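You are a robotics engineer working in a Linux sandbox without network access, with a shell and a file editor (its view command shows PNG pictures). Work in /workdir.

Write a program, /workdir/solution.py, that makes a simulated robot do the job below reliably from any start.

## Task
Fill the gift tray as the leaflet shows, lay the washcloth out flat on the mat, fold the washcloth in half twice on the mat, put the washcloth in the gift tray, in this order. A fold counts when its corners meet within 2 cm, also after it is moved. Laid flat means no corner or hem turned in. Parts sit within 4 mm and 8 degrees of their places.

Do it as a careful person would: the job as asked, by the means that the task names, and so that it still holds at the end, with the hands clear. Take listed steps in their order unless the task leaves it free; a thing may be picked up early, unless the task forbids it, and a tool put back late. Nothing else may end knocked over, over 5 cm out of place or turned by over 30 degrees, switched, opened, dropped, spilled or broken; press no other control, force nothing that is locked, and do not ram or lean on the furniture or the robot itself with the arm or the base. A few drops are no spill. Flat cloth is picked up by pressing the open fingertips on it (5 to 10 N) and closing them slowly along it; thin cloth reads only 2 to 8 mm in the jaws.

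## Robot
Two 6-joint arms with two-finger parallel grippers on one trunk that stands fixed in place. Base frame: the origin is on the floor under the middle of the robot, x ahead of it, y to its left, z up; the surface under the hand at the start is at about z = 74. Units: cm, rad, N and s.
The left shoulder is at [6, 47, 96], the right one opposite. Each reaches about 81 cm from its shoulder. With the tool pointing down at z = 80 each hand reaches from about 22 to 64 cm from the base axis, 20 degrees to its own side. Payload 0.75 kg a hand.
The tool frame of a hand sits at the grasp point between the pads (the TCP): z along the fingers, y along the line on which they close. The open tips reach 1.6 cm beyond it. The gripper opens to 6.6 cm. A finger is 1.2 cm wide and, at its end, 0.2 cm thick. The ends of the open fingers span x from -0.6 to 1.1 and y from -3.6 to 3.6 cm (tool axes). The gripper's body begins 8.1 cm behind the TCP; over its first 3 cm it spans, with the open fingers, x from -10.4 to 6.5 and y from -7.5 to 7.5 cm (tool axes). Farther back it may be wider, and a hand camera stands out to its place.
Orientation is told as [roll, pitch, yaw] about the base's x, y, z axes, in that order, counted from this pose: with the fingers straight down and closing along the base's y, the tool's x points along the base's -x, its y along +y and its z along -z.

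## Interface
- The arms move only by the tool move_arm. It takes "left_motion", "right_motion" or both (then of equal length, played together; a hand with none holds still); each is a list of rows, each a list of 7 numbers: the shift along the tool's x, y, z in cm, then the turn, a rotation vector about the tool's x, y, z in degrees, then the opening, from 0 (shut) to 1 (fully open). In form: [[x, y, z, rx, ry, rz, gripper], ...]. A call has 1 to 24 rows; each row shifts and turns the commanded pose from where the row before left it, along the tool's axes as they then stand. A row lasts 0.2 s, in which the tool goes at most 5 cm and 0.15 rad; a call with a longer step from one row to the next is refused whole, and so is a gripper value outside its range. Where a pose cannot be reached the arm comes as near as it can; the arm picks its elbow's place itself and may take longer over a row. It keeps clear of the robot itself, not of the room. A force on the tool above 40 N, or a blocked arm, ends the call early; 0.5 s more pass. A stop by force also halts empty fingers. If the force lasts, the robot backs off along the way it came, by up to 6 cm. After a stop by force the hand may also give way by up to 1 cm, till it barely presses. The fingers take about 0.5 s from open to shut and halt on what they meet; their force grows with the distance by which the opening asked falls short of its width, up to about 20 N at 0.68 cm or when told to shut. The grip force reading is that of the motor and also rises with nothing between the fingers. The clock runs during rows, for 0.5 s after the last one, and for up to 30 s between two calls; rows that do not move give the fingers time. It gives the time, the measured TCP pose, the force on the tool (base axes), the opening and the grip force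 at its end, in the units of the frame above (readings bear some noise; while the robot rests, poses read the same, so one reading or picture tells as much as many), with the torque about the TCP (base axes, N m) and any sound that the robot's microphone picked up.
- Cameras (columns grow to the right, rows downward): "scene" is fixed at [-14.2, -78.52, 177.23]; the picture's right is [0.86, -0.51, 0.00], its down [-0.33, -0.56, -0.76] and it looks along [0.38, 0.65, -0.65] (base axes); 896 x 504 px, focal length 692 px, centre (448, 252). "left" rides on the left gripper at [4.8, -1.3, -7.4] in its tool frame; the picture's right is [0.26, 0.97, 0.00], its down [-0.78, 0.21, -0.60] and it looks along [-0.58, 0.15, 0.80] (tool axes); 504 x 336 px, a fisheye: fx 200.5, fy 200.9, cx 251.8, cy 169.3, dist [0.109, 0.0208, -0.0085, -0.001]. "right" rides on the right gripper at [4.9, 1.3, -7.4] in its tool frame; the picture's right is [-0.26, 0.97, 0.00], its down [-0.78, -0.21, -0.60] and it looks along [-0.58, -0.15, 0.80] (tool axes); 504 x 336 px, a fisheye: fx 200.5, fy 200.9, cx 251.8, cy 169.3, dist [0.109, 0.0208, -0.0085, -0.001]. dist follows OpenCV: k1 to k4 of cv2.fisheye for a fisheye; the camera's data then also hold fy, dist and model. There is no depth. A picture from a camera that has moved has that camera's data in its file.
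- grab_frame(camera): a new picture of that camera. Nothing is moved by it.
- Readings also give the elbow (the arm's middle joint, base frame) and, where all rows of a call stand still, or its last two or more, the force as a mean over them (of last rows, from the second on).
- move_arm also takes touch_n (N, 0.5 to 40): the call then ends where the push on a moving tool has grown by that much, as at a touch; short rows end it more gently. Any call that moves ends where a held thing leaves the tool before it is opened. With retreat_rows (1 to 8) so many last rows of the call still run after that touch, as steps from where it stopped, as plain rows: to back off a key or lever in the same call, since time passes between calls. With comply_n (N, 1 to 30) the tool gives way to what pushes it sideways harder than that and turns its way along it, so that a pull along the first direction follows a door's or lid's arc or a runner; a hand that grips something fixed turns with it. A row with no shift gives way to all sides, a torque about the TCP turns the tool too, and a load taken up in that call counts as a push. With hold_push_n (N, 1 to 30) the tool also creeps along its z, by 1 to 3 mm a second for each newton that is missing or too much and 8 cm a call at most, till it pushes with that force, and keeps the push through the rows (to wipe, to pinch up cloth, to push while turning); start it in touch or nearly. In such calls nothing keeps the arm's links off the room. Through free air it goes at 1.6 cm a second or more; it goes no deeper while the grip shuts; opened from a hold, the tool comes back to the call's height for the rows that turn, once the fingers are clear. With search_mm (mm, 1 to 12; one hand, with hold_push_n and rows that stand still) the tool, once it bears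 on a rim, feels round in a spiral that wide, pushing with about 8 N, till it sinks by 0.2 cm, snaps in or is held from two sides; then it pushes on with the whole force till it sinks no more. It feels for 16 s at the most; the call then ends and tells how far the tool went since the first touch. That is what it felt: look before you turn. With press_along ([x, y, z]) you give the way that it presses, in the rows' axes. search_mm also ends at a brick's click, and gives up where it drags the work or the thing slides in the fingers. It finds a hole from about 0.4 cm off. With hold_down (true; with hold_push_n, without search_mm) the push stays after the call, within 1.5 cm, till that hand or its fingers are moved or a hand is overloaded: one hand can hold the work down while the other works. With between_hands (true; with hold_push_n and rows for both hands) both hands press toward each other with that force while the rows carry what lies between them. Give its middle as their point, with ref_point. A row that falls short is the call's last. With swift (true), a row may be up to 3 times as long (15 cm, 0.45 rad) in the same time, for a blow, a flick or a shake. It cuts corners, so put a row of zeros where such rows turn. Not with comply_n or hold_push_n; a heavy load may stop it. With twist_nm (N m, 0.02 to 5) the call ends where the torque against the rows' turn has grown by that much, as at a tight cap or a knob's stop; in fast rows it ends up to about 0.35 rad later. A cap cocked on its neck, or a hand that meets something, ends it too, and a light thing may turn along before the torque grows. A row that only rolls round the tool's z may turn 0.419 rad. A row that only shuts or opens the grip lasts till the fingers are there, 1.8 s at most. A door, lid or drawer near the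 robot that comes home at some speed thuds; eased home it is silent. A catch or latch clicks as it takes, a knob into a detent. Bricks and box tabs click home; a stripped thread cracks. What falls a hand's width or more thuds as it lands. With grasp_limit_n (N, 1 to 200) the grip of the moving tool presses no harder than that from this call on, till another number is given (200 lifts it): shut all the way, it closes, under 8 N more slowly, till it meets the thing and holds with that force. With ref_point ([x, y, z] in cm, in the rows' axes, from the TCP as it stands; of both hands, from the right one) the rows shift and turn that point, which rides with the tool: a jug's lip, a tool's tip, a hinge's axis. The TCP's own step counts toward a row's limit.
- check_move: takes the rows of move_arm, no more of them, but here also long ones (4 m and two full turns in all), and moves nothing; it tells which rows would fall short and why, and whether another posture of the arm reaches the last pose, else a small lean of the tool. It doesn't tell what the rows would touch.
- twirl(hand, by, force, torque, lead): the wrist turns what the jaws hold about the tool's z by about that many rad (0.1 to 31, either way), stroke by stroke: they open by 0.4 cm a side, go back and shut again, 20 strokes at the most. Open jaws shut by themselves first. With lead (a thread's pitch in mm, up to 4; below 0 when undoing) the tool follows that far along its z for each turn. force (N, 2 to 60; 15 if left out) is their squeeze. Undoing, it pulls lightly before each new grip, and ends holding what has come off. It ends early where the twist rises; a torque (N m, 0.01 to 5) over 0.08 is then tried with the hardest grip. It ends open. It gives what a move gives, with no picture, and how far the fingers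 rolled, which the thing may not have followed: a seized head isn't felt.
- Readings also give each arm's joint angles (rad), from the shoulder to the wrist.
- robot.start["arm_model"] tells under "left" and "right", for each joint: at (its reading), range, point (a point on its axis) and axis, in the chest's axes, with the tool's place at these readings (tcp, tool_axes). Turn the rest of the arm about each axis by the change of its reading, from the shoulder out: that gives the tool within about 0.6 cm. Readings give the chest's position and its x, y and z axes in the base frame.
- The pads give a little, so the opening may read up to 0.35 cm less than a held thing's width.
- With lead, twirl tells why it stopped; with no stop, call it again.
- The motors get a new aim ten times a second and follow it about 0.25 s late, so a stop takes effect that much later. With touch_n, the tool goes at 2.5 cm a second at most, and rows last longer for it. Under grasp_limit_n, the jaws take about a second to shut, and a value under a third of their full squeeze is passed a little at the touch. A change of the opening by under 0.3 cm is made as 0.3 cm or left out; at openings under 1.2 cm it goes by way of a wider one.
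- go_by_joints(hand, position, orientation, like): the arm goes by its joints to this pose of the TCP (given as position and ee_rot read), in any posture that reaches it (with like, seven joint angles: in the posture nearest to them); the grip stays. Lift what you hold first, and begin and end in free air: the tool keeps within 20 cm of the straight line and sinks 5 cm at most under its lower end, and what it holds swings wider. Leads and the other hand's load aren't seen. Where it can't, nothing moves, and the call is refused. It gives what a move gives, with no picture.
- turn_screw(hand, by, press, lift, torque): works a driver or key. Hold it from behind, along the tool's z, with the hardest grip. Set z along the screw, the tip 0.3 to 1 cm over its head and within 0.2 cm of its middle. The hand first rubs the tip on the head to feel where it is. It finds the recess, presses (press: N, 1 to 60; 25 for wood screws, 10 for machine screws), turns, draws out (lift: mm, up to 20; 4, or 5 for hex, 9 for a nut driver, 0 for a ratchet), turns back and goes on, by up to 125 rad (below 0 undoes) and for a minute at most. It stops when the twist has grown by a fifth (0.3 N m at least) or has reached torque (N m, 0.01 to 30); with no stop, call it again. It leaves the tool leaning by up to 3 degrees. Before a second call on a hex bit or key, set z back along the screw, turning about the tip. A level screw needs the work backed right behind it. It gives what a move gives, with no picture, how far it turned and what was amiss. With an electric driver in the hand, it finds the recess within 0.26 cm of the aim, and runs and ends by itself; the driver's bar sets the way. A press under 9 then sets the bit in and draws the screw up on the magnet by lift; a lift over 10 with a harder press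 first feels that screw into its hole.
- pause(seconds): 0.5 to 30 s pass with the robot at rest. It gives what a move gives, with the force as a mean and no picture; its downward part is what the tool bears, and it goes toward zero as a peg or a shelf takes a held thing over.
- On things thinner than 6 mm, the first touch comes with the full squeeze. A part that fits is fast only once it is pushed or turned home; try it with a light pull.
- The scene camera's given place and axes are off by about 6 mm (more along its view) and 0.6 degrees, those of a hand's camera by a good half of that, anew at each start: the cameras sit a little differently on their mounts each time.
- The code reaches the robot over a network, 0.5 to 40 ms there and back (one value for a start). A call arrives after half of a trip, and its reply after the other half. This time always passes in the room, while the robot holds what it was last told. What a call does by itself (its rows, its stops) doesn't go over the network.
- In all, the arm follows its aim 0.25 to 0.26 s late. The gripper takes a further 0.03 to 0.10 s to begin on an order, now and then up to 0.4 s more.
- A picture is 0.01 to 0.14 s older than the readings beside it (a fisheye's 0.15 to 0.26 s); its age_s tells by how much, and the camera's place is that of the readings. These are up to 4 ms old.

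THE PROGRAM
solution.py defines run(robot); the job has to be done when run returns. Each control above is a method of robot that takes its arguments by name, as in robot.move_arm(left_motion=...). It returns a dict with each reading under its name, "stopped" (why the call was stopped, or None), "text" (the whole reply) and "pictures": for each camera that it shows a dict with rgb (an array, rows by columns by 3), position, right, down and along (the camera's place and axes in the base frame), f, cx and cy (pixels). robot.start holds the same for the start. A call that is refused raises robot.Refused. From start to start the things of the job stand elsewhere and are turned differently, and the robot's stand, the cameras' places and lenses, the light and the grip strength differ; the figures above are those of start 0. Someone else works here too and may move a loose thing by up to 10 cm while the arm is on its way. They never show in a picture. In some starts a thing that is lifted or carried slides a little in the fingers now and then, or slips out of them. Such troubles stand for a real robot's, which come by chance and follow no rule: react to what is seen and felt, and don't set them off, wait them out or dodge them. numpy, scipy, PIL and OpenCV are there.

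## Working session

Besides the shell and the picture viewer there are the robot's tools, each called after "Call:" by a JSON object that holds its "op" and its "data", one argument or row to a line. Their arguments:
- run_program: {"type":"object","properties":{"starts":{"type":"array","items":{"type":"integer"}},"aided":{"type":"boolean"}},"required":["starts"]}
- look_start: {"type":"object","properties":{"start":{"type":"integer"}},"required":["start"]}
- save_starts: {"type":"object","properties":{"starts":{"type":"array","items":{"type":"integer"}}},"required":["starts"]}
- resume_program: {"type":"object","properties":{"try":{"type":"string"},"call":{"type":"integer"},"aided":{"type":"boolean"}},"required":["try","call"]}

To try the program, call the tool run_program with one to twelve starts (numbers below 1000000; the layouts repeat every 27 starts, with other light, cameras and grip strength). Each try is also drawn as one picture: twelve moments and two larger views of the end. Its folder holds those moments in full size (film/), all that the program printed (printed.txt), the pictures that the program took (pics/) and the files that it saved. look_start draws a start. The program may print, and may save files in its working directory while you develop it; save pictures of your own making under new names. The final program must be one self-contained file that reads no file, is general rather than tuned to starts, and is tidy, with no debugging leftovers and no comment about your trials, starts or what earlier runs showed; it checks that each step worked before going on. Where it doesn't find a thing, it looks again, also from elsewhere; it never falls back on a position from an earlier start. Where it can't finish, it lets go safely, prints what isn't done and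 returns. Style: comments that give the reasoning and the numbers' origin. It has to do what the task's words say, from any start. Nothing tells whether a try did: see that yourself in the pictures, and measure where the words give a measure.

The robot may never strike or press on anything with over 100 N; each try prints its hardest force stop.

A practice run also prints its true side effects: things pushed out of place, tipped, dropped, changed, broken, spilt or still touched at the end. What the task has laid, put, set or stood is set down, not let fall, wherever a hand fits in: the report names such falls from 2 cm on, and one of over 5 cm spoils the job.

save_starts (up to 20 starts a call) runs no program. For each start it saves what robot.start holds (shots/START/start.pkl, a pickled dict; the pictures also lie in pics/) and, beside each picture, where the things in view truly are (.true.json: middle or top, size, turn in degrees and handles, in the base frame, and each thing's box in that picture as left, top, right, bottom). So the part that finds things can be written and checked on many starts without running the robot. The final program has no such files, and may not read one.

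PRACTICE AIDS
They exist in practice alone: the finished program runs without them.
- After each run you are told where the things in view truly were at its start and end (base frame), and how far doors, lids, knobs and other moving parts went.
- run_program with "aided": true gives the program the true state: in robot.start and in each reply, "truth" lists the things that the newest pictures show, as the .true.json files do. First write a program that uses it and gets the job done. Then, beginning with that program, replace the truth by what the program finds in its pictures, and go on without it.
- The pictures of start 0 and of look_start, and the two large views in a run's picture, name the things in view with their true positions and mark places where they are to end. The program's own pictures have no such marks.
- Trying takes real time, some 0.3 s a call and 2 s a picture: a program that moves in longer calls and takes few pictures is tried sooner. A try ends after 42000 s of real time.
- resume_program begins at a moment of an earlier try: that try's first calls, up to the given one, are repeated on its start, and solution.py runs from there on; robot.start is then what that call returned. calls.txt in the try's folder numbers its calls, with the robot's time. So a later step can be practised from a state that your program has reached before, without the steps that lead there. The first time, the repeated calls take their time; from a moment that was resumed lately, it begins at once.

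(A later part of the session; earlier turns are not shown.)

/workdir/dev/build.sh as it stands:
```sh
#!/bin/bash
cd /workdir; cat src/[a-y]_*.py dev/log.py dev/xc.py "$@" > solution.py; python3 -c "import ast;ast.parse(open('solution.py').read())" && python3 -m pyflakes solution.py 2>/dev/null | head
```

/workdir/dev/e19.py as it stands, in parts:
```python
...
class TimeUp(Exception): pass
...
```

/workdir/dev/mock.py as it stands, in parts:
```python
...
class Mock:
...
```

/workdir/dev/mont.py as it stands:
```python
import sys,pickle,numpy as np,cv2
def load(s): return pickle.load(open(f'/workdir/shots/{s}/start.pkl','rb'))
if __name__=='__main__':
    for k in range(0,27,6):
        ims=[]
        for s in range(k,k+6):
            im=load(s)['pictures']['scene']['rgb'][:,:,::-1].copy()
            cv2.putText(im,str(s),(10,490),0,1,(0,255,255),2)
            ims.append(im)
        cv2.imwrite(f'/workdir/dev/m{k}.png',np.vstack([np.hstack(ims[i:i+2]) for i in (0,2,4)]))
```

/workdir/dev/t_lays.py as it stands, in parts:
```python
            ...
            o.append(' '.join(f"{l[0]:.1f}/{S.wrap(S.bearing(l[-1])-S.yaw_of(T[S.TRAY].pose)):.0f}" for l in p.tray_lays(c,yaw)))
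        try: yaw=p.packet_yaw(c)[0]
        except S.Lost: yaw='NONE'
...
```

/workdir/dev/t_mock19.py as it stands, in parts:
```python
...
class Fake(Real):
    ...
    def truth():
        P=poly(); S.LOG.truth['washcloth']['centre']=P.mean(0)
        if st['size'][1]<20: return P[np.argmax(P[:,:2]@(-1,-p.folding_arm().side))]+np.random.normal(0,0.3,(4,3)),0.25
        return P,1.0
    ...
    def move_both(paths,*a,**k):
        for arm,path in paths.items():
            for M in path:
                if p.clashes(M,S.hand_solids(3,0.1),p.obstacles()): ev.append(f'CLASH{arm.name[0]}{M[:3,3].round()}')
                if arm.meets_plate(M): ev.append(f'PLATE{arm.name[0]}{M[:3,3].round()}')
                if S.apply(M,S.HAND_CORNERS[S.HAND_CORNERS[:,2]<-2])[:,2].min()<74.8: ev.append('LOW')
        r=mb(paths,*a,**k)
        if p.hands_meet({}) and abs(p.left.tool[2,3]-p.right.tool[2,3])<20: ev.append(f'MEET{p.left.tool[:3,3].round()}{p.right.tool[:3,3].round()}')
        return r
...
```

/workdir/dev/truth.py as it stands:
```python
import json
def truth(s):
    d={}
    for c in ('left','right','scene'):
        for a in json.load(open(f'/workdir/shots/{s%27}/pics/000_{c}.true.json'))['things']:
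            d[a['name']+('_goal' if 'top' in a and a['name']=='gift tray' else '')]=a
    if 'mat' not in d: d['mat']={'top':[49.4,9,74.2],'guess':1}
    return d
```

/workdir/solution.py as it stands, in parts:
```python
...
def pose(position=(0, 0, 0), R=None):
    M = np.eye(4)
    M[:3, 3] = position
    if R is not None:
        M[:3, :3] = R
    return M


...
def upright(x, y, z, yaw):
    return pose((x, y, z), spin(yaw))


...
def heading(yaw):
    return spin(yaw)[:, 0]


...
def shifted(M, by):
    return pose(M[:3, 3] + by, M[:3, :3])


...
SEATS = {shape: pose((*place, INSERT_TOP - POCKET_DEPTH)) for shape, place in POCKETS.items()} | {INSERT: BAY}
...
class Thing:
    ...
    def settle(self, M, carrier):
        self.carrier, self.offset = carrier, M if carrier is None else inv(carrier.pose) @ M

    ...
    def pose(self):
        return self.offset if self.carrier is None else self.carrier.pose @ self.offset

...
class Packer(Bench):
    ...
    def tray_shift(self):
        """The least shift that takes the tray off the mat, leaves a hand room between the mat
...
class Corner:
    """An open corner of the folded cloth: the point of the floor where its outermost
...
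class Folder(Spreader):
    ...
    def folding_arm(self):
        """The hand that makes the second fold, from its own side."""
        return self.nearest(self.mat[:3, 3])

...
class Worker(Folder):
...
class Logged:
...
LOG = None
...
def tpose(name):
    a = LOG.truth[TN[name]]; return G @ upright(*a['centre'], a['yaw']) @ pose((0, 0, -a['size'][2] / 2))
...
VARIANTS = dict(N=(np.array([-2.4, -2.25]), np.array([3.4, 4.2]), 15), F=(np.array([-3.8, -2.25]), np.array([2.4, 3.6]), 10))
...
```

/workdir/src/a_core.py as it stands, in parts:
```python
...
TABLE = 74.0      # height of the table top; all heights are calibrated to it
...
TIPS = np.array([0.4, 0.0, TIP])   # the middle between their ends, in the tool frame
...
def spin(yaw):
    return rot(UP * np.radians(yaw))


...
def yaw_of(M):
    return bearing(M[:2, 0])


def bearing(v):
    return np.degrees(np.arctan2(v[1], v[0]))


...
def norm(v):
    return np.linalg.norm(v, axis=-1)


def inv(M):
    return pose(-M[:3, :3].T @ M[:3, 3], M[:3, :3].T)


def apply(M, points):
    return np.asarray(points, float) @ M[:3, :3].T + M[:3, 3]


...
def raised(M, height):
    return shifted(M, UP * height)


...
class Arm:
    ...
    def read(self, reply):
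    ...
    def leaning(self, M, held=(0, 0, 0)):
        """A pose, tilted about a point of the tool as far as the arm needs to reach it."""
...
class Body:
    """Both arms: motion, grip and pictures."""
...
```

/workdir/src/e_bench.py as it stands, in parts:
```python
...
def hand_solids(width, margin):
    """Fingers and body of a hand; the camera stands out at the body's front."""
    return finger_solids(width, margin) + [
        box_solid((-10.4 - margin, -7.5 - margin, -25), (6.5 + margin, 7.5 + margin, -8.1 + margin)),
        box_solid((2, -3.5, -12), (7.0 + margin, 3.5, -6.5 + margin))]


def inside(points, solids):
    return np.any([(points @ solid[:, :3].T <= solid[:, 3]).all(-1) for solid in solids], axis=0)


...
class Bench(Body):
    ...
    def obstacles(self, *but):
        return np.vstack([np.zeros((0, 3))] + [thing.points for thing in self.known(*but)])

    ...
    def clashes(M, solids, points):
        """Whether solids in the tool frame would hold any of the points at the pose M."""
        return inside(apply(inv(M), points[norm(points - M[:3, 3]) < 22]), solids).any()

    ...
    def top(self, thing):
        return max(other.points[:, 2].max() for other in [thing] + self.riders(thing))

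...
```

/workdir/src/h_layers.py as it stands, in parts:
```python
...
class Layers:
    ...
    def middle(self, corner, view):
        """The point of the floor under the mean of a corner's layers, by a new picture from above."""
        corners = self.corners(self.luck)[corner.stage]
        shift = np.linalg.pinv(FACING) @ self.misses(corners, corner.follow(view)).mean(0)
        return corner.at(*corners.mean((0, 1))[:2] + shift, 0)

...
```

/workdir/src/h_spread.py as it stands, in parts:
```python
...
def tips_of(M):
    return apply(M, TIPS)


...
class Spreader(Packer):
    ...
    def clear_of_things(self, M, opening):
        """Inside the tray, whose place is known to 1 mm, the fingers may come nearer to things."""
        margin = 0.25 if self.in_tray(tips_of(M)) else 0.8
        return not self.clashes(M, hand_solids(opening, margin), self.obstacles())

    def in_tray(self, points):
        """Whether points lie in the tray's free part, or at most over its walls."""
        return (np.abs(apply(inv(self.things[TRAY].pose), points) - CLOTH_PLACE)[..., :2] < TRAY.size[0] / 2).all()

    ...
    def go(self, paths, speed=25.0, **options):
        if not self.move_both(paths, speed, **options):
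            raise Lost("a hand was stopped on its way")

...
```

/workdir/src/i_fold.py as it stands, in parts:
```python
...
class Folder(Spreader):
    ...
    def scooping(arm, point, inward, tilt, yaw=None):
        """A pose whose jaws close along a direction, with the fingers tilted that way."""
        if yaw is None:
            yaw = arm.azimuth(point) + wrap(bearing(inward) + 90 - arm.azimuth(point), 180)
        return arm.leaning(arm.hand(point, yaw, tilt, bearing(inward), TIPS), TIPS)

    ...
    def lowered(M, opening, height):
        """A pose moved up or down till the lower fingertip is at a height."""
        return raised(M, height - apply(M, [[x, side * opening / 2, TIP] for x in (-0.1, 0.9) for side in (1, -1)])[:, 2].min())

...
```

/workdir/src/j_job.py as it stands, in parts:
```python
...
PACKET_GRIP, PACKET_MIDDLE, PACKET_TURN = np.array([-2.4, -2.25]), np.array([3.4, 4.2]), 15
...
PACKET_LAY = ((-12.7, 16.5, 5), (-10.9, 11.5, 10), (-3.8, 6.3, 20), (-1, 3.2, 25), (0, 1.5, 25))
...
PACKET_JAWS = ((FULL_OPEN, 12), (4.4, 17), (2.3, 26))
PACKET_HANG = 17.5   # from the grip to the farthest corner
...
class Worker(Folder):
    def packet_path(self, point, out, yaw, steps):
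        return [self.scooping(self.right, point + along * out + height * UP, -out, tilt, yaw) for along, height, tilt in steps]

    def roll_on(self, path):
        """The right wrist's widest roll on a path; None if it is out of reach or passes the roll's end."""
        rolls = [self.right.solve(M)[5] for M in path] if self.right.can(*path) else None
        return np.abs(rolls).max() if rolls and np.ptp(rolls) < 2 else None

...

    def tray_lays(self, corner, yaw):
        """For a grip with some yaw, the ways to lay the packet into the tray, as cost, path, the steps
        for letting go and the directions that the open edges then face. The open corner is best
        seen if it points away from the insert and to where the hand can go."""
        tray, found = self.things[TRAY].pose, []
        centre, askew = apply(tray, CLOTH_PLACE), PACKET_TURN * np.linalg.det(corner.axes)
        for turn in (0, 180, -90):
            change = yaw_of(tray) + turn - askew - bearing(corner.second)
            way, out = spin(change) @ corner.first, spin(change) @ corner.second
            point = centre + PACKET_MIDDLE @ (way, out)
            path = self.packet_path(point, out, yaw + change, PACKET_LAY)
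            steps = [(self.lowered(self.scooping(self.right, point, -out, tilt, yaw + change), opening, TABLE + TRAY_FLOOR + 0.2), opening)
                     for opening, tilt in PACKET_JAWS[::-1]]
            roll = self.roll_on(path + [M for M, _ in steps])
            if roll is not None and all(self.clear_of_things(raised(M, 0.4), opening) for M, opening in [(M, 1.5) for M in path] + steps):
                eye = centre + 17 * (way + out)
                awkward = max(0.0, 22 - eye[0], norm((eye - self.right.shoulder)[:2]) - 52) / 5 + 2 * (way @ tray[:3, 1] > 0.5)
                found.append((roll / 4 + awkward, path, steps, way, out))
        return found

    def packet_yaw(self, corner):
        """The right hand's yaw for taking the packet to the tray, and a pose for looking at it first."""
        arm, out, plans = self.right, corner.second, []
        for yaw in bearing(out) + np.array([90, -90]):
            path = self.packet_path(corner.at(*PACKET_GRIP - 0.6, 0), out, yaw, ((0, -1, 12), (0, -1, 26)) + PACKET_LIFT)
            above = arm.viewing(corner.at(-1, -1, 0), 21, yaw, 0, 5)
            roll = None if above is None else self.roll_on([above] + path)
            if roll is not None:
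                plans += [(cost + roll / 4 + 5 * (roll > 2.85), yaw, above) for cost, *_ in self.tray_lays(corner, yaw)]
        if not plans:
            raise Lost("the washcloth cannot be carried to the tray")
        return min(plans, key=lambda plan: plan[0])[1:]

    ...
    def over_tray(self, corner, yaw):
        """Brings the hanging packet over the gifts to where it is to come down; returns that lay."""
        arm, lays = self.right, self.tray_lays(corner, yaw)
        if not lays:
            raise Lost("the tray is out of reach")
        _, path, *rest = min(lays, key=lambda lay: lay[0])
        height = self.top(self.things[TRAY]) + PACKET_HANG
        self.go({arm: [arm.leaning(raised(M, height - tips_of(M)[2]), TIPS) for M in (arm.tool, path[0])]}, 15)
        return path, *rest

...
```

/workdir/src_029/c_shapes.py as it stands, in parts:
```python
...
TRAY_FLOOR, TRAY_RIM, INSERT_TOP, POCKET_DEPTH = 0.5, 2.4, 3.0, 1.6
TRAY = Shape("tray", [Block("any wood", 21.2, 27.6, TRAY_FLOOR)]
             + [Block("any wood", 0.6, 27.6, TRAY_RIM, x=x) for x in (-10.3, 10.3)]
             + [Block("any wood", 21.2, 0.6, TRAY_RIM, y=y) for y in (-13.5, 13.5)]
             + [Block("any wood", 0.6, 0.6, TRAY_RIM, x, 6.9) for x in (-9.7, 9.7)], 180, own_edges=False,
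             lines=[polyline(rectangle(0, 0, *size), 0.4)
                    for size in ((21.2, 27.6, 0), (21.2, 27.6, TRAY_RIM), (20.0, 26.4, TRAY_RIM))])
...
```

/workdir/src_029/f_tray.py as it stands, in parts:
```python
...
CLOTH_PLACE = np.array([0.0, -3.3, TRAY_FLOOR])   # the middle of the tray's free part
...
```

```bash
cd /workdir; python3 - <<'E'
s=open('src/j_job.py').read()
i=s.index("    def tray_lays(self"); j=s.index("    def packet_yaw(self")
s=s[:i]+'''    def tray_lay(self, way, out, yaw):
        """The cost of laying the packet into the tray with its open edges facing two ways, the
        hand's path and its steps for letting go; or None. Where the wall is in the hand's
        way, the packet goes a little off the middle."""
        arm, tray = self.right, self.things[TRAY].pose
        for shy in (0, 0.5, 1):
            point = apply(tray, CLOTH_PLACE) + (PACKET_MIDDLE - (0, shy)) @ (way, out)
            path = self.packet_path(point, out, yaw, PACKET_LAY)
            steps = [(self.lowered(self.scooping(arm, point, -out, tilt, yaw), opening, TABLE + TRAY_FLOOR + 0.2), opening)
                     for opening, tilt in PACKET_JAWS[::-1]]
            roll = self.roll_on(path + [M for M, _ in steps])
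            if roll is not None and all(self.clear_of_things(raised(M, 0.4), opening) for M, opening in [(M, 1.5) for M in path] + steps):
                # The open corner is best seen if it points away from the insert and to where the hand can go.
                eye = apply(tray, CLOTH_PLACE) + 17 * (way + out)
                awkward = max(0.0, 22 - eye[0], norm((eye - arm.shoulder)[:2]) - 52) / 5 + 2 * (way @ tray[:3, 1] > 0.5)
                return roll / 4 + awkward + shy, path, steps, way, out
        return None

    def tray_lays(self, corner, yaw):
        """For a grip with some yaw, the lays in which the gripped edge ends at one of the three free walls."""
        change = yaw_of(self.things[TRAY].pose) - PACKET_TURN * np.linalg.det(corner.axes) - bearing(corner.second)
        lays = [self.tray_lay(spin(turn) @ corner.first, spin(turn) @ corner.second, yaw + turn) for turn in change + np.array([0, 180, -90])]
        return list(filter(None, lays))

'''+s[j:]
open('src/j_job.py','w').write(s)
E
dev/build.sh dev/e19.py; time python3 dev/t_lays.py 0 4 13 23 24 1 3 15 19 25
```

```text
0  [ 38. -27.]  -111  1  N -270.0: 1.1/-165 | 0.8/-165  F -270.0: 0.7/-170 | 0.4/-170 1.7/-80
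4  [ 48. -33.]  -150  1  N -270.0: 1.6/-165 | 1.4/-165 0.1/-75  F -270.0: 2.3/10 1.8/-170 | 1.7/-170 0.1/-80
13  [ 47. -38.]  -20  1  N -270.0: 1.1/-75 | 5.0/15  F -270.0: 4.5/10 0.8/-80 | 4.7/10
23  [ 44. -29.]  121  1  N -270.0: 3.4/-165 2.0/-75 | 2.6/15 3.9/-165 1.8/-75  F -270.0: 3.2/-170 2.2/-80 | 2.1/10 2.1/-80
24  [ 52. -35.]  28  1  N -270.0: 0.3/-165 4.2/-75 | 3.6/15 4.7/-75  F -270.0: 4.2/10 0.3/-170 4.1/-80 | 4.0/10 0.7/-170 4.7/-80
1  [ 42. -43.]  -88  -1  N -270.0: 0.9/-15 3.5/165 | 2.9/165  F -270.0: 0.7/-10 | 2.8/170
3  [ 40. -40.]  -154  -1  N -270.0: 2.5/165 | 2.5/165 0.8/-105  F -270.0: 2.7/170 | 2.7/170 0.6/-100
15  [ 44. -41.]  -67  -1  N -270.0: 0.2/-15 | 2.7/165  F -270.0: 0.2/-10 | 2.5/170
19  [ 40. -57.]  -169  -1  N -270.0: 3.1/165 | 3.0/165 0.3/-105  F -270.0: 3.3/170 | 3.2/170 0.2/-100
25  [ 44. -51.]  -132  -1  N -270.0: 4.1/165 | 3.8/165 0.2/-105  F -270.0: 1.1/-10 4.1/170 | 3.8/170 0.2/-100
real	0m9.219s
user	0m9.348s
sys	0m0.064s
```

```bash
cd /workdir; sed -i 's/if p.clashes(M,S.hand_solids(3,0.1),p.obstacles())/if p.clashes(S.raised(M,0.3),S.hand_solids(3,0.1),p.obstacles())/' dev/t_mock19.py; (LIMIT=450 timeout 560 python3 dev/t_mock19.py 0 1 2 3 4 5 6 7 8 9 10 11 12 13 > /tmp/m1.txt 2>&1 &  LIMIT=450 timeout 560 python3 dev/t_mock19.py 14 15 16 17 18 19 20 21 22 23 24 25 26 > /tmp/m2.txt 2>&1; wait); cat /tmp/m1.txt /tmp/m2.txt | cut -c1-260
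```

```text
0 mat 39,9 once i1:3 i0:3 i2:5 N:12 i3:5 one two once i1:3 i0:3 i2:5 F:12 i3:5 t 369 cpu 15 []
1 mat 44,-6 once i1:3 i0:3 i2:5 F:12 i3:5 one two once i1:3 i0:3 i2:5 N:12 i3:5 t 383 cpu 14 []
2 mat 39,-1 once i1:3 i0:3 i2:5 N:12 i3:5 one two once i1:3 i0:3 i2:5 F:12 i3:5 t 412 cpu 16 []
3 mat 39,-1 once i1:3 i0:3 i2:5 F:12 i3:5 one two once i1:3 i0:3 i2:5 N:12 i3:5 t 392 cpu 17 []
4 mat 49,9 once i1:3 i0:3 i2:5 N:12 i3:5 one two once i1:3 i0:3 i2:5 F:12 i3:5 t 380 cpu 15 []
5 mat 39,-1 once i1:3 i0:3 i2:5 F:12 i3:5 one two once i1:3 i0:3 i2:5 N:12 i3:5 t 399 cpu 17 []
6 mat 39,-1 once i1:3 i0:3 i2:5 N:12 i3:5 one two once i1:3 i0:3 i2:5 F:12 i3:5 t 406 cpu 17 []
7 mat 39,-21 once i1:3 i0:2 i2:5 CLASHr[ 48. -65.  77.] F:12 i3:5 one two once i1:3 i0:2 i2:5 CLASHr[ 48. -67.  77.] N:12 i3:5 t 388 cpu 17 []
8 mat 39,-11 once i1:3 i0:3 i2:5 CLASHr[ 46. -61.  77.] N:12 i3:5 one two once i1:3 i0:3 i2:5 CLASHr[ 48. -60.  77.] F:12 i3:5 t 401 cpu 16 []
9 mat 39,-11 once i1:3 i0:3 i2:5 F:12 i3:5 one two once i1:3 i0:3 i2:5 N:12 i3:5 t 388 cpu 15 []
10 mat 39,-6 once i1:3 i0:3 i2:5 F:12 i3:5 one two once i1:3 i0:3 i2:5 N:12 i3:5 t 388 cpu 15 []
11 mat 39,-11 once i1:3 i0:3 i2:5 CLASHr[ 45. -60.  77.] F:12 i3:5 one two once i1:3 i0:3 i2:5 t 354 cpu 12 ["LOST Lost('the right hand cannot reach [ 43. -47. 102.]')"]
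12 mat 49,-11 once i1:3 i0:3 i2:5 N:12 i3:5 one two once i1:3 i0:3 i2:5 F:12 i3:5 t 385 cpu 14 []
13 mat 44,4 once i1:3 i0:3 i2:5 N:12 i3:4 one two once i1:3 i0:3 i2:5 F:12 i3:4 t 373 cpu 15 []
14 mat 39,-1 once i1:3 i0:3 i2:5 N:12 i3:5 one two once i1:3 i0:3 i2:5 F:12 i3:5 t 394 cpu 15 []
15 mat 39,-1 once i1:3 i0:3 i2:5 F:12 i3:5 one two once i1:3 i0:3 i2:5 N:12 i3:5 t 387 cpu 14 []
16 mat 44,-6 once i1:3 i0:3 i2:5 N:12 i3:5 one two once i1:3 i0:3 i2:5 F:12 i3:5 t 384 cpu 16 []
17 mat 39,-1 once i1:3 i0:3 i2:5 F:12 i3:5 one two once i1:3 i0:3 i2:5 N:12 i3:5 t 402 cpu 21 []
18 mat 39,-1 once i1:3 i0:3 i2:5 N:12 i3:5 one two once i1:3 i0:3 i2:5 F:12 i3:5 t 393 cpu 19 []
19 mat 39,-21 once i1:3 i0:2 i2:5 F:12 i3:5 one two once i1:3 i0:2 i2:5 N:12 i3:5 t 394 cpu 18 []
20 mat 39,-1 once i1:3 i0:3 i2:5 N:12 i3:5 one two once i1:3 i0:3 i2:5 F:12 i3:5 t 389 cpu 18 []
21 mat 44,-6 once i1:3 i0:3 i2:5 F:12 i3:5 one two once i1:3 i0:3 i2:5 N:12 i3:5 t 400 cpu 17 []
22 mat 39,-11 once i1:3 i0:3 i2:5 N:12 i3:5 one two once i1:3 i0:3 i2:5 F:12 i3:5 t 392 cpu 18 []
23 mat 39,9 once i1:3 i0:3 i2:5 F:12 i3:5 one two once i1:3 i0:3 i2:5 N:12 i3:5 t 382 cpu 17 []
24 mat 49,9 once i1:3 i0:3 i2:5 N:12 i3:4 one two once i1:3 i0:3 i2:5 F:12 i3:5 t 371 cpu 13 []
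25 mat 39,-11 once i1:3 i0:3 i2:5 CLASHr[ 41. -43.  77.] F:12 i3:5 one two once i1:3 i0:3 i2:5 CLASHr[ 42. -42.  77.] N:12 i3:5 t 395 cpu 14 []
26 mat 44,-6 once i1:3 i0:3 i2:5 N:12 i3:5 one two once i1:3 i0:3 i2:5 F:12 i3:5 t 385 cpu 14 []
```

```bash
cd /workdir; python3 - <<'E'
def sub(path, old, new):
    s=open(path).read(); assert s.count(old)==1, (path, old, s.count(old)); open(path,'w').write(s.replace(old,new))
P='src/j_job.py'
sub(P,'''    def roll_on(self, path):''','''    def aloft(self, M):
        """A pose raised till the hanging packet clears the gifts."""
        return self.right.leaning(raised(M, self.top(self.things[TRAY]) + PACKET_HANG - tips_of(M)[2]), TIPS)

    def roll_on(self, path):''')
sub(P,'''            roll = self.roll_on(path + [M for M, _ in steps])
            if roll is not None and all(self.clear_of_things(raised(M, 0.4), opening)''','''            roll = self.roll_on([self.aloft(path[0])] + path + [M for M, _ in steps])
            if roll is not None and all(self.clear_of_things(raised(M, 0.25), opening)''')
sub(P,'''self.roll_on([above] + path)''','''self.roll_on([above, *path, self.aloft(path[-1])])''')
sub(P,'''        height = self.top(self.things[TRAY]) + PACKET_HANG
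        self.go({arm: [arm.leaning(raised(M, height - tips_of(M)[2]), TIPS) for M in (arm.tool, path[0])]}, 15)
''','''        self.go({arm: [self.aloft(arm.tool), self.aloft(path[0])]}, 15)
''')
E
dev/build.sh dev/e19.py; python3 dev/t_lays.py | cut -c1-150 & (LIMIT=450 timeout 560 python3 dev/t_mock19.py 7 8 11 25 13 0 > /tmp/m1.txt 2>&1); wait; cat /tmp/m1.txt | cut -c1-260
```

```text
0  [ 38. -27.]  -111  1  N NONE:  |   F -270.0: 0.7/-170 | 0.4/-170 1.7/-80
1  [ 42. -43.]  -88  -1  N -270.0: 0.9/-15 3.5/165 | 2.9/165  F -270.0: 0.7/-10 | 2.8/170
2  [ 43. -43.]  2  -1  N -270.0: 0.7/-15 0.2/-105 | 0.7/-15  F -270.0: 0.9/-10 0.2/-100 | 1.0/-10
3  [ 40. -40.]  -154  -1  N -270.0: 2.5/165 | 2.5/165  F -270.0: 3.2/170 | 3.2/170 0.6/-100
4  [ 48. -33.]  -150  1  N -270.0: 1.6/-165 | 1.4/-165 0.1/-75  F -270.0: 1.8/-170 | 1.7/-170 0.1/-80
5  [ 45. -38.]  85  -1  N NONE: 2.2/165 |   F -270.0: 3.6/-10 2.7/170 1.1/-100 | 3.1/-10 1.3/-100
6  [ 43. -42.]  23  -1  N NONE:  |   F -270.0: 2.1/-10 0.2/-100 | 2.0/-10
7  [ 44. -58.]  -1  -1  N NONE:  |   F NONE:  | 
8  [ 47. -52.]  30  -1  N NONE:  |   F NONE:  | 
9  [ 44. -53.]  150  -1  N -270.0: 2.3/165 | 2.6/165  F -270.0: 2.8/170 3.1/-100 | 0.2/-10 3.1/170 2.7/-100
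10  [ 45. -47.]  -21  -1  N -270.0:  | 2.3/165  F -270.0: 0.3/-10 0.5/-100 | 0.5/-10 2.8/170
11  [ 46. -52.]  18  -1  N NONE:  |   F NONE:  | 
12  [ 47. -49.]  -123  -1  N -270.0: 4.7/165 | 4.4/165  F -270.0: 0.5/-10 5.2/170 | 4.8/170 0.2/-100
13  [ 47. -38.]  -20  1  N -270.0: 1.1/-75 | 5.0/15  F -270.0: 0.8/-80 | 4.7/10
14  [ 41. -41.]  -9  -1  N -270.0:  | 2.3/165  F -270.0: 0.3/-10 0.9/-100 | 0.5/-10
15  [ 44. -41.]  -67  -1  N -270.0:  | 2.7/165  F -270.0: 0.2/-10 | 3.0/170
16  [ 47. -45.]  -110  -1  N -270.0: 0.6/-15 4.6/165 | 4.2/165 0.2/-105  F -270.0: 0.5/-10 4.6/170 | 4.2/170 0.2/-100
17  [ 45. -43.]  -50  -1  N -270.0:  | 2.1/165  F -270.0: 0.2/-10 | 0.7/-10 2.6/170
18  [ 47. -48.]  134  -1  N -270.0: 2.2/165 3.6/-105 | 0.9/-15 2.7/165 3.3/-105  F -270.0: 2.2/170 3.6/-100 | 0.6/-10 2.7/170 3.4/-100
19  [ 40. -57.]  -169  -1  N -270.0: 3.1/165 | 3.0/165  F -270.0: 3.8/170 | 3.7/170 0.2/-100
20  [ 46. -45.]  112  -1  N -270.0: 2.2/165 2.6/-105 | 2.1/-15 2.5/-105  F -270.0: 2.2/170 2.8/-100 | 1.8/-10 2.7/-100
21  [ 45. -52.]  7  -1  N -270.0: 2.1/-15 0.2/-105 | 2.1/-15  F -270.0: 2.3/-10 0.2/-100 | 2.2/-10
22  [ 45. -48.]  171  -1  N -270.0: 2.5/165 3.0/-105 | 0.3/-15 2.6/165 2.5/-105  F -270.0: 2.8/170 2.9/-100 | 0.3/-10 2.9/170 2.4/-100
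23  [ 44. -29.]  121  1  N NONE:  |   F -270.0: 3.2/-170 2.2/-80 | 2.6/10 2.1/-80
24  [ 52. -35.]  28  1  N -270.0: 0.3/-165 4.2/-75 | 3.6/15 4.7/-75  F -270.0: 0.3/-170 4.1/-80 | 4.0/10 0.7/-170 4.7/-80
25  [ 44. -51.]  -132  -1  N NONE:  |   F NONE:  | 
26  [ 47. -52.]  120  -1  N -270.0: 2.2/165 3.4/-105 | 1.4/-15 2.7/165 3.2/-105  F -270.0: 2.2/170 3.6/-100 | 1.1/-10 2.7/170 3.3/-100
7 mat 39,-21 once i1:3 i0:2 i2:5 one two once i1:3 i0:2 i2:5 one two once i1:3 i0:2 i2:5 one t 446 cpu 18 ["LOST Lost('the washcloth cannot be carried to the tray')"]
8 mat 39,-11 once i1:3 i0:3 i2:5 one two once i1:3 i0:3 i2:5 one two once i1:3 i0:3 i2:5 one t 455 cpu 16 ["LOST Lost('the washcloth cannot be carried to the tray')"]
11 mat 39,-11 once i1:3 i0:3 i2:5 one two once i1:3 i0:3 i2:5 one two once i1:3 i0:3 i2:5 one t 441 cpu 16 ["LOST Lost('the washcloth cannot be carried to the tray')"]
25 mat 39,-11 once i1:3 i0:3 i2:5 one two once i1:3 i0:3 i2:5 one two once i1:3 i0:3 i2:5 one t 458 cpu 16 ["LOST Lost('the washcloth cannot be carried to the tray')"]
13 mat 44,4 once i1:3 i0:3 i2:5 N:12 i3:4 one two once i1:3 i0:3 i2:5 F:12 i3:4 t 373 cpu 14 []
0 mat 39,9 once i1:3 i0:3 i2:5 one two once i1:3 i0:3 i2:5 F:12 i3:5 t 320 cpu 11 ["LOST Lost('the washcloth cannot be carried to the tray')"]
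```

```bash
cd /workdir; grep -n "def hand_solids" -A22 src/*.py | cut -d- -f3- | cut -c1-170; grep -n "def clashes" -A14 src/*.py | cut -d- -f3-| cut -c1-170; grep -n "def obstacles" -A14 src/*.py | cut -d- -f3-| cut -c1-170; grep -n "CLOTH_PLACE\b.*=\|^TRAY" src/*.py | cut -c1-200
```

```text
src/e_bench.py:7:def hand_solids(width, margin):
    """Fingers and body of a hand; the camera stands out at the body's front."""
    return finger_solids(width, margin) + [
        box_solid((-10.4 - margin, -7.5 - margin, -25), (6.5 + margin, 7.5 + margin, -8.1 + margin)),
        box_solid((2, -3.5, -12), (7.0 + margin, 3.5, -6.5 + margin))]


def inside(points, solids):
    return np.any([(points @ solid[:, :3].T <= solid[:, 3]).all(-1) for solid in solids], axis=0)


def backed(M, distance):
    return M @ pose((0, 0, -distance))


class Grip:
    """A way to hold a thing: a point between the fingertips in its frame, the
    direction (yaw) in which the jaws close, what they then read and how far they open
    before, and a tilt about the line of closing."""

    def __init__(self, point, closing, width, opening, tilt=0.0):
        R = rot(np.radians(tilt) * heading(closing)) @ spin(closing - 90) @ DOWN_AXES
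        self.tool = pose(point - R @ TIPS, R)
src/e_bench.py:139:    def clashes(M, solids, points):
        """Whether solids in the tool frame would hold any of the points at the pose M."""
        return inside(apply(inv(M), points[norm(points - M[:3, 3]) < 22]), solids).any()

    def solids(self, arm, width, margin):
        """The hand and a box round each thing that it carries, in the tool frame."""
        solids = hand_solids(width, margin)
        for thing in self.load(arm):
            to_thing = inv(thing.pose) @ arm.tool
            box = box_solid(thing.shape.low - margin, thing.shape.high + margin)
            solids.append(np.c_[box[:, :3] @ to_thing[:3, :3], box[:, 3] - box[:, :3] @ to_thing[:3, 3]])
        return solids

    def move(self, arm, *path, **options):
        arrived = super().move(arm, *path, **options)
src/e_bench.py:135:    def obstacles(self, *but):
        return np.vstack([np.zeros((0, 3))] + [thing.points for thing in self.known(*but)])

    @staticmethod
    def clashes(M, solids, points):
        """Whether solids in the tool frame would hold any of the points at the pose M."""
        return inside(apply(inv(M), points[norm(points - M[:3, 3]) < 22]), solids).any()

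    def solids(self, arm, width, margin):
        """The hand and a box round each thing that it carries, in the tool frame."""
        solids = hand_solids(width, margin)
        for thing in self.load(arm):
            to_thing = inv(thing.pose) @ arm.tool
            box = box_solid(thing.shape.low - margin, thing.shape.high + margin)
            solids.append(np.c_[box[:, :3] @ to_thing[:3, :3], box[:, 3] - box[:, :3] @ to_thing[:3, 3]])
src/c_shapes.py:76:TRAY_FLOOR, TRAY_RIM, INSERT_TOP, POCKET_DEPTH = 0.5, 2.4, 3.0, 1.6
src/c_shapes.py:77:TRAY = Shape("tray", [Block("any wood", 21.2, 27.6, TRAY_FLOOR)]
src/f_tray.py:8:CLOTH_PLACE = np.array([0.0, -3.3, TRAY_FLOOR])   # the middle of the tray's free part
```

```bash
cd /workdir; grep -n "def finger_solids" -A22 src/*.py | cut -d- -f3- | cut -c1-170; cat > /tmp/d3.py <<'E'
src=open('/workdir/dev/t_lays.py').read()
src=src.replace("        try: yaw=p.packet_yaw","""        tray=T[S.TRAY].pose; centre,askew=S.apply(tray,S.CLOTH_PLACE),S.PACKET_TURN*np.linalg.det(c.axes); yaw=90; O=p.obstacles()
        for turn in (0,180,-90):
            ch=S.yaw_of(tray)+turn-askew-S.bearing(c.second); w,ou=S.spin(ch)@c.first,S.spin(ch)@c.second; pt=centre+S.PACKET_MIDDLE@(w,ou)
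            path=p.packet_path(pt,ou,yaw+ch,S.PACKET_LAY); steps=[(p.lowered(p.scooping(p.right,pt,-ou,t,yaw+ch),op,74.7),op) for op,t in S.PACKET_JAWS[::-1]]
            for i,(M,o) in enumerate([(M,1.5) for M in path]+steps):
                M=S.raised(M,0.25); mg=0.25 if p.in_tray(S.tips_of(M)) else 0.8; L=S.apply(S.inv(M),O); hit=S.inside(L,S.hand_solids(o,mg))
                if hit.any(): print(v,turn,i,'margin',mg,hit.sum(),'tool',L[hit].mean(0).round(1),'tray',S.apply(S.inv(tray),O[hit]).mean(0).round(1))
        try: yaw=p.packet_yaw""")
exec(src)
E
python3 /tmp/d3.py 8 0 25| cut -c1-200
```

```text
src/b_view.py:7:def finger_solids(width, margin=0.0):
    """Convex hulls of both fingers in the tool frame, as half spaces
    (normal, offset): a taper and the knuckle, fitted to their outlines."""
    solids = []
    for side in (1, -1):
        gap = width / 2
        taper = [[0, -side, 0, -gap], [0, 0, 1, TIP], [1, 0, 0.11, 1.4], [-1, 0, 0.13, 0.65],
                 [0, side, 0.38, gap + 0.86], [0, 0, -1, 7]]
        knuckle = [[0, -side, 0, -gap - 0.5], [0, side, 0, gap + 3.9], [0, 0, 1, -3.0],
                   [1, 0, -0.28, 2.97], [-1, 0, 0, 2.2], [0, 0, -1, 9]]
        solids += [np.array(solid, float) + [0, 0, 0, margin] for solid in (taper, knuckle)]
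    return solids


def entry(origin, directions, solid):
    """How far rays go till they enter a convex solid (inf where they miss it)."""
    rate = directions @ solid[:, :3].T
    t = (solid[:, 3] - solid[:, :3] @ origin) / np.where(np.abs(rate) < 1e-9, 1e-9, rate)
    near, far = np.where(rate < 0, t, 0).max(-1), np.where(rate >= 0, t, np.inf).min(-1)
    return np.where(near < far, near, np.inf)


def sample(image, pixels):
N 0 5 margin 0.25 3 tool [0.4 1.4 1.8] tray [ 4.3 -7.9  0.5]
N 0 6 margin 0.25 3 tool [0.1 2.4 1.8] tray [ 5.3 -8.5  0.5]
N 0 7 margin 0.25 3 tool [0.4 3.5 1.8] tray [ 6.5 -8.5  0.5]
N 180 5 margin 0.25 3 tool [0.3 1.4 1.7] tray [-4.3  1.5  0.5]
N 180 6 margin 0.25 3 tool [-0.   2.5  1.8] tray [-5.3  2.1  0.5]
N 180 7 margin 0.25 3 tool [0.3 3.6 1.8] tray [-6.5  2.1  0.5]
N -90 5 margin 0.25 2 tool [0.4 1.4 1.7] tray [-4.7 -7.6  0.5]
N -90 6 margin 0.25 3 tool [0.3 2.5 1.8] tray [-5.1 -8.7  0.5]
N -90 7 margin 0.25 2 tool [0.  3.5 1.8] tray [-5.6 -9.7  0.5]Traceback (most recent call last):
  File "/tmp/d3.py", line 10, in <module>
    exec(src)
    ~~~~^^^^^
  File "<string>", line 26, in <module>
TypeError: can only join an iterable
```

```bash
cd /workdir; python3 - <<'E'
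def sub(path, old, new):
    s=open(path).read(); assert s.count(old)==1, (path, old, s.count(old)); open(path,'w').write(s.replace(old,new))
sub('src/h_spread.py','''        """Inside the tray, whose place is known to 1 mm, the fingers may come nearer to things."""
        margin = 0.25 if self.in_tray(tips_of(M)) else 0.8
        return not self.clashes(M, hand_solids(opening, margin), self.obstacles())
''','''        """Inside the tray, whose place is known to 1 mm, the fingers may touch the floor and come nearer to things."""
        points, margin = self.obstacles(), 0.8
        if self.in_tray(tips_of(M)):
            points, margin = points[points[:, 2] > TABLE + TRAY_FLOOR + 0.3], 0.25
        return not self.clashes(M, hand_solids(opening, margin), points)
''')
sub('src/j_job.py','self.clear_of_things(raised(M, 0.25), opening)','self.clear_of_things(M, opening)')
E
sed -i 's/S.hand_solids(3,0.1),p.obstacles())/S.hand_solids(3,0.1),p.obstacles()[p.obstacles()[:,2]>74.8])/; s/S.raised(M,0.3),S.hand/M,S.hand/' dev/t_mock19.py
dev/build.sh dev/e19.py; python3 dev/t_lays.py | cut -c1-150 & (LIMIT=450 timeout 560 python3 dev/t_mock19.py 7 8 11 25 13 0 > /tmp/m1.txt 2>&1); wait; cat /tmp/m1.txt | cut -c1-260
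```

```text
0  [ 38. -27.]  -111  1  N -270.0: 1.1/-165 | 0.8/-165  F -270.0: 0.7/-170 | 0.4/-170 1.7/-80
1  [ 42. -43.]  -88  -1  N -270.0: 0.9/-15 | 2.9/165  F -270.0: 0.7/-10 | 2.8/170
2  [ 43. -43.]  2  -1  N -270.0: 0.7/-15 0.2/-105 | 0.7/-15  F -270.0: 0.9/-10 0.2/-100 | 1.0/-10
3  [ 40. -40.]  -154  -1  N -270.0:  | 2.5/165 0.8/-105  F -270.0: 2.7/170 | 2.7/170 0.6/-100
4  [ 48. -33.]  -150  1  N -270.0: 1.6/-165 | 1.4/-165 0.1/-75  F -270.0: 1.8/-170 | 1.7/-170 0.1/-80
5  [ 45. -38.]  85  -1  N -270.0: 3.6/-15 0.7/-105 | 3.1/-15 1.0/-105  F -270.0: 3.6/-10 2.2/170 1.1/-100 | 3.1/-10 1.3/-100
6  [ 43. -42.]  23  -1  N -270.0: 1.9/-15 0.2/-105 | 1.8/-15  F -270.0: 2.1/-10 0.2/-100 | 2.0/-10
7  [ 44. -58.]  -1  -1  N -270.0: 2.3/-15 0.2/-105 | 2.2/-15  F -270.0: 2.5/-10 0.2/-100 | 2.4/-10
8  [ 47. -52.]  30  -1  N -270.0: 3.5/-15 0.2/-105 | 3.2/-15 0.7/-105  F -270.0: 3.6/-10 2.3/170 0.2/-100 | 3.3/-10 0.7/-100
9  [ 44. -53.]  150  -1  N -270.0: 3.1/-105 | 0.2/-15 2.6/165 2.7/-105  F -270.0: 2.3/170 3.1/-100 | 0.2/-10 2.6/170 2.7/-100
10  [ 45. -47.]  -21  -1  N -270.0: 0.3/-15 0.6/-105 | 0.5/-15 2.3/165  F -270.0: 0.3/-10 0.5/-100 | 0.5/-10 2.3/170
11  [ 46. -52.]  18  -1  N -270.0: 2.8/-15 0.2/-105 | 2.6/-15  F -270.0: 2.9/-10 0.2/-100 | 2.8/-10 0.7/-100
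12  [ 47. -49.]  -123  -1  N -270.0: 0.6/-15 | 4.4/165 0.2/-105  F -270.0: 0.5/-10 4.7/170 | 4.3/170 0.2/-100
13  [ 47. -38.]  -20  1  N -270.0: 1.1/-75 | 5.5/15  F -270.0: 0.8/-80 | 4.7/10
14  [ 41. -41.]  -9  -1  N -270.0: 0.3/-15 1.0/-105 | 0.5/-15 2.3/165  F -270.0: 0.3/-10 0.9/-100 | 0.5/-10
15  [ 44. -41.]  -67  -1  N -270.0: 0.2/-15 | 2.7/165  F -270.0: 0.2/-10 | 2.5/170
16  [ 47. -45.]  -110  -1  N -270.0: 0.6/-15 | 4.2/165 0.2/-105  F -270.0: 0.5/-10 4.6/170 | 4.2/170 0.2/-100
17  [ 45. -43.]  -50  -1  N -270.0: 0.2/-15 | 0.7/-15 2.1/165  F -270.0: 0.2/-10 | 0.7/-10 2.1/170
18  [ 47. -48.]  134  -1  N -270.0: 3.6/-105 | 0.9/-15 2.7/165 3.3/-105  F -270.0: 2.2/170 3.6/-100 | 0.6/-10 2.7/170 3.4/-100
19  [ 40. -57.]  -169  -1  N -270.0:  | 3.0/165 0.3/-105  F -270.0: 3.3/170 | 3.2/170 0.2/-100
20  [ 46. -45.]  112  -1  N -270.0: 2.6/-105 | 2.1/-15 2.5/-105  F -270.0: 2.2/170 2.8/-100 | 1.8/-10 2.7/-100
21  [ 45. -52.]  7  -1  N -270.0: 2.1/-15 0.2/-105 | 2.1/-15  F -270.0: 2.3/-10 0.2/-100 | 2.2/-10
22  [ 45. -48.]  171  -1  N -270.0: 3.0/-105 | 0.3/-15 2.6/165 2.5/-105  F -270.0: 2.8/170 2.9/-100 | 0.3/-10 2.9/170 2.4/-100
23  [ 44. -29.]  121  1  N -270.0: 3.4/-165 2.0/-75 | 3.1/15 3.9/-165 1.8/-75  F -270.0: 3.2/-170 2.2/-80 | 2.1/10 2.1/-80
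24  [ 52. -35.]  28  1  N -270.0: 0.3/-165 4.2/-75 | 4.1/15 4.7/-75  F -270.0: 0.3/-170 4.1/-80 | 4.0/10 0.7/-170 4.7/-80
25  [ 44. -51.]  -132  -1  N -270.0:  | 3.8/165 0.2/-105  F -270.0: 1.1/-10 4.2/170 | 3.8/170 0.2/-100
26  [ 47. -52.]  120  -1  N -270.0: 3.4/-105 | 1.4/-15 2.7/165 3.2/-105  F -270.0: 2.2/170 3.6/-100 | 1.1/-10 2.7/170 3.3/-100
7 mat 39,-21 once i1:3 i0:2 i2:5 F:12 i3:5 one two once i1:3 i0:2 i2:5 N:12 i3:5 t 388 cpu 14 []
8 mat 39,-11 once i1:3 i0:3 i2:5 N:12 i3:5 one two once i1:3 i0:3 i2:5 F:12 i3:5 t 401 cpu 17 []
11 mat 39,-11 once i1:3 i0:3 i2:5 F:12 i3:5 one two once i1:3 i0:3 i2:5 N:12 i3:4 t 394 cpu 16 []
25 mat 39,-11 once i1:3 i0:3 i2:5 F:12 i3:5 one two once i1:3 i0:3 i2:5 N:12 i3:5 t 395 cpu 24 []
13 mat 44,4 once i1:3 i0:3 i2:5 N:12 i3:4 one two once i1:3 i0:3 i2:5 F:12 i3:4 t 373 cpu 15 []
0 mat 39,9 once i1:3 i0:3 i2:5 N:12 i3:5 one two once i1:3 i0:3 i2:5 F:12 i3:5 t 369 cpu 21 []
```

```bash
cd /workdir; cat > dev/t_lays2.py <<'E'
"""How often no lay is possible when tray and packet are a little elsewhere"""
import sys,os; sys.path.insert(0,'/workdir/dev'); sys.path.insert(0,'/workdir'); os.chdir('/tmp')
import solution as S, numpy as np
from mock import Mock
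R=np.random.default_rng(1)
for n in [int(a) for a in sys.argv[1:]]:
    m=Mock(S,n); S.LOG=S.Logged(m); S.G=np.eye(4); p=S.Worker(S.LOG); p.mat=S.upright(*S.LOG.truth['mat']['top'],0); T=p.things; bad=[]
    for k in range(8):
        T[S.TRAY].settle(S.tpose('tray')@S.upright(*R.normal(0,2,2),0,R.normal(0,6)),None); 'card rest' in S.LOG.truth and T[S.REST].settle(S.tpose('card rest'),None)
        T[S.TRAY].settle(S.shifted(T[S.TRAY].pose,p.tray_shift()),None); T[S.INSERT].settle(T[S.TRAY].pose@S.BAY,T[S.TRAY])
        for g in S.GIFTS+(S.CARD,): T[g].settle(T[S.INSERT].pose@S.SEATS[g],T[S.INSERT])
        side=p.folding_arm().side; x,y=p.mat[:2,3]; hem=np.array([max(28.4,x-16.2)+R.normal(0.5,1.3),np.clip(6.5*side,y-2,y+2),74.2]); way=-side*S.heading(90); Q=S.spin(R.normal(0,4))
        c=S.Corner(2,hem+(13.3+R.normal(0,0.7))*way,Q@way,-Q@S.AHEAD)
        if hasattr(S,'VARIANTS'): S.PACKET_GRIP,S.PACKET_MIDDLE,S.PACKET_TURN=S.VARIANTS['NF'[k%2]]
        try: p.packet_yaw(c)
        except S.Lost: bad.append((k,c.point[:2].round(1).tolist(),T[S.TRAY].pose[:2,3].round().tolist(),round(S.yaw_of(T[S.TRAY].pose)),[len(p.tray_lays(c,S.bearing(c.second)+a)) for a in(90,-90)]))
    if bad: print(n,bad,flush=True)
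E
python3 dev/t_lays2.py 0 1 2 3 4 5 6 7 8 9 10 11 12 13 & python3 dev/t_lays2.py 14 15 16 17 18 19 20 21 22 23 24 25 26; wait
```

```text
(no output)
```

```bash
cd /workdir; (timeout 550 python3 dev/t_mock7b.py 0 1 2 5 8 10 13 19 24 > /tmp/m1.txt 2>&1 & LY=lt timeout 550 python3 dev/t_mock7b.py 0 1 2 5 8 10 13 19 24 > /tmp/m2.txt 2>&1; wait); cut -c1-330 /tmp/m1.txt; echo; cut -c1-330 /tmp/m2.txt
```

```text
0 shift [ 0. -6.] r:tray l:card r >30,0,-108 push 23.1>31.6 l:insert/0.6 >42,0,-87 r:insert/0.6 (-5,10h) r:card (-0,-4) r:soap (0,10) r:candle (-5,-4) r:bottle (0,4) r:lip ba (0,4) l:card r >32,41,-108 t 206 cpu 15 []
1 shift [ 2. -5.] r:tray l:insert >30,0,-89 r:insert (5,-4) l:card r >30,0,-63 r:card (-0,-4) r:soap (0,10) r:candle (0,4) r:bottle (5,4) r:lip ba (5,4) l:card r >38,22,-63 t 195 cpu 9 []
2 shift [0. 0.] push 23.2>30.2 l:insert >30,0,91 r:insert (0,-4) l:card r >30,0,-93 r:card/0.4 (0,4) r:soap (0,10) r:candle (0,4) r:bottle (5,4) r:lip ba (5,4) l:card r >39,42,-93 t 195 cpu 9 []
5 shift [  0. -14.] r:tray l:insert >30,0,-87 r:insert (5,-4) l:card r >30,0,-63 r:card (0,-4) r:soap (0,-4) r:candle (0,-4) r:bottle (5,4) r:lip ba (5,4) l:card r >34,40,-63 t 204 cpu 8 []
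8 shift [  0. -17.] r:tray l:insert >30,0,118 r:insert (0,-4) l:card r >30,0,-120 r:card/0.6 (0,-4) r:soap (0,-4) r:candle (0,4) r:bottle (5,4) r:lip ba (0,-4) l:card r >32,29,-120 t 193 cpu 7 []
10 shift [  0. -10.] r:tray l:card r >30,0,-78 push 25.6>27.1 l:insert/1.7 >42,-4,93 r:insert (-0,-4) r:card (-0,4) r:soap (0,10) r:candle (0,4) r:bottle (5,4) r:lip ba (5,4) l:card r >36,34,-78 t 212 cpu 14 []
13 shift [-5.  0.] r:tray l:insert/1.1 >30,0,-86 r:insert (5,-4) l:card r >30,0,-118 r:card (-0,-4) r:soap (0,10) r:candle (0,4) r:bottle (5,4) r:lip ba (5,4) l:card r >46,46,-118 t 203 cpu 8 []
19 shift [  3. -11.] r:tray l:card r >30,-4,-101 push 24.8>27.3 l:insert/3.2 >46,-8,-28 r:insert (5,-4) r:card (-0,-4) r:soap (0,10) r:candle (-5,-4) r:bottle (0,4) r:lip ba (-0,4) l:card r >39,16,-101 t 214 cpu 26 []
24 shift [-2. -1.] r:tray l:insert/3.6 >34,4,-85 r:insert (0,-4) l:card r >34,0,-83 r:card (0,4) r:soap (0,-4) r:candle (0,4) r:bottle (5,4) r:lip ba (5,4) l:card r >40,39,-83 t 199 cpu 16 []

0 LYING [ 2. -6.] at [ 29. -27.] r:lip ba >40,-6,-45 r:lip ba/4.7 >42,-8,-45 r:lip ba (0,4) EXC Trouble('done') t 221 cpu 54 []
1 LYING [0. 3.] at [ 44. -43.] r:lip ba/2.1 >40,-6,-46 r:lip ba/4.7 >42,-8,-46 r:lip ba (5,4) EXC Trouble('done') t 213 cpu 61 []
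2 LYING [-3. -6.] at [ 35. -52.] r:lip ba >35,-7,-25 r:lip ba/4.7 >38,-8,-25 r:lip ba (5,4) EXC Trouble('done') t 212 cpu 41 []
5 LYING [4. 1.] at [ 46. -35.] r:lip ba >37,-13,158 r:lip ba/4.7 >34,-12,158 r:lip ba (5,4) EXC Trouble('done') t 222 cpu 52 []
8 LYING [ 5. -5.] at [ 56. -55.] r:lip ba >36,-6,-46 r:lip ba/4.7 >38,-8,-46 r:lip ba (0,-4) EXC Trouble('done') t 218 cpu 31 []
10 LYING [ 6. -7.] at [ 43. -59.] r:lip ba >35,-7,-27 r:lip ba/4.7 >38,-8,-27 r:lip ba (5,4) EXC Trouble('done') t 231 cpu 36 []
13 LYING [5. 2.] at [ 47. -42.] r:lip ba >44,-10,134 r:lip ba/4.7 >42,-8,134 r:lip ba (5,4) EXC Trouble('done') t 230 cpu 55 []
19 LYING [-1.  3.] at [ 41. -57.] r:lip ba/40.1 >41,-9,153 r:lip ba/4.7 >38,-8,153 r:lip ba (-0,4) EXC Trouble('done') t 242 cpu 89 []
24 LYING [-2. -4.] at [ 51. -39.] r:lip ba >37,-12,-180 r:lip ba/4.7 >34,-12,-180 r:lip ba (5,4) EXC Trouble('done') t 220 cpu 66 []
```

```bash
cd /workdir; cat > dev/short.py <<'E'
_call = Body.call
def call(self, *a, **k):
    if LOG.time > 125: raise TimeUp()
    return _call(self, *a, **k)
Body.call = call
E
dev/build.sh dev/e19.py dev/short.py; cat dev/s.py; cat dev/mv.py | head -30
```

```text
exec(open('/workdir/dev/rd.py').read())
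run=sys.argv[1]; lo=int(sys.argv[2]) if len(sys.argv)>2 else 0; hi=int(sys.argv[3]) if len(sys.argv)>3 else 99999; g=sys.argv[4] if len(sys.argv)>4 else ''
import re
for n,k,r in rd(run):
    if n=='note' and k['tag']=='say' and lo<=k['n']<=hi and re.search(g,k['text']):
        t=re.sub(r'\s+',' ',k['text']).replace('[ ','[')
        if 'Traceback' in t: t=t[-250:]
        if 'vs truth' in t: print('  |T',t[9:],end='')
        else: print(f"\n[{k['n']} t{k['time']:.0f}]",t[:330],end='')
print()
exec(open('/workdir/dev/rd.py').read())
# truth changes over a run: mv.py RUN [lo hi] [min]
run=sys.argv[1]; lo,hi=(int(sys.argv[2]),int(sys.argv[3])) if len(sys.argv)>3 else (0,9999); mn=float(sys.argv[4]) if len(sys.argv)>4 else 1.0
log=rd(run); last={}; n=0
for nm,k,r in log:
    if nm=='note': continue
    if nm!='start': n+=1
    o=[]
    for name,a in tdict(r.get('truth')).items():
        if 'centre' not in a: continue
        c=np.array(a['centre'])
        if name in last and (norm(c-last[name][0])>mn or abs(a.get('tilt',0)-last[name][2])>8) and lo<=n<=hi: o.append(f"{name.split()[-1]} {last[name][0].round(1)}@{last[name][1]}>{c.round(1)} y{a.get('yaw',0):.0f} t{a.get('tilt',0):.0f}")
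        last[name]=(c,n,a.get('tilt',0))
    if o: print(n,'; '.join(o))
```

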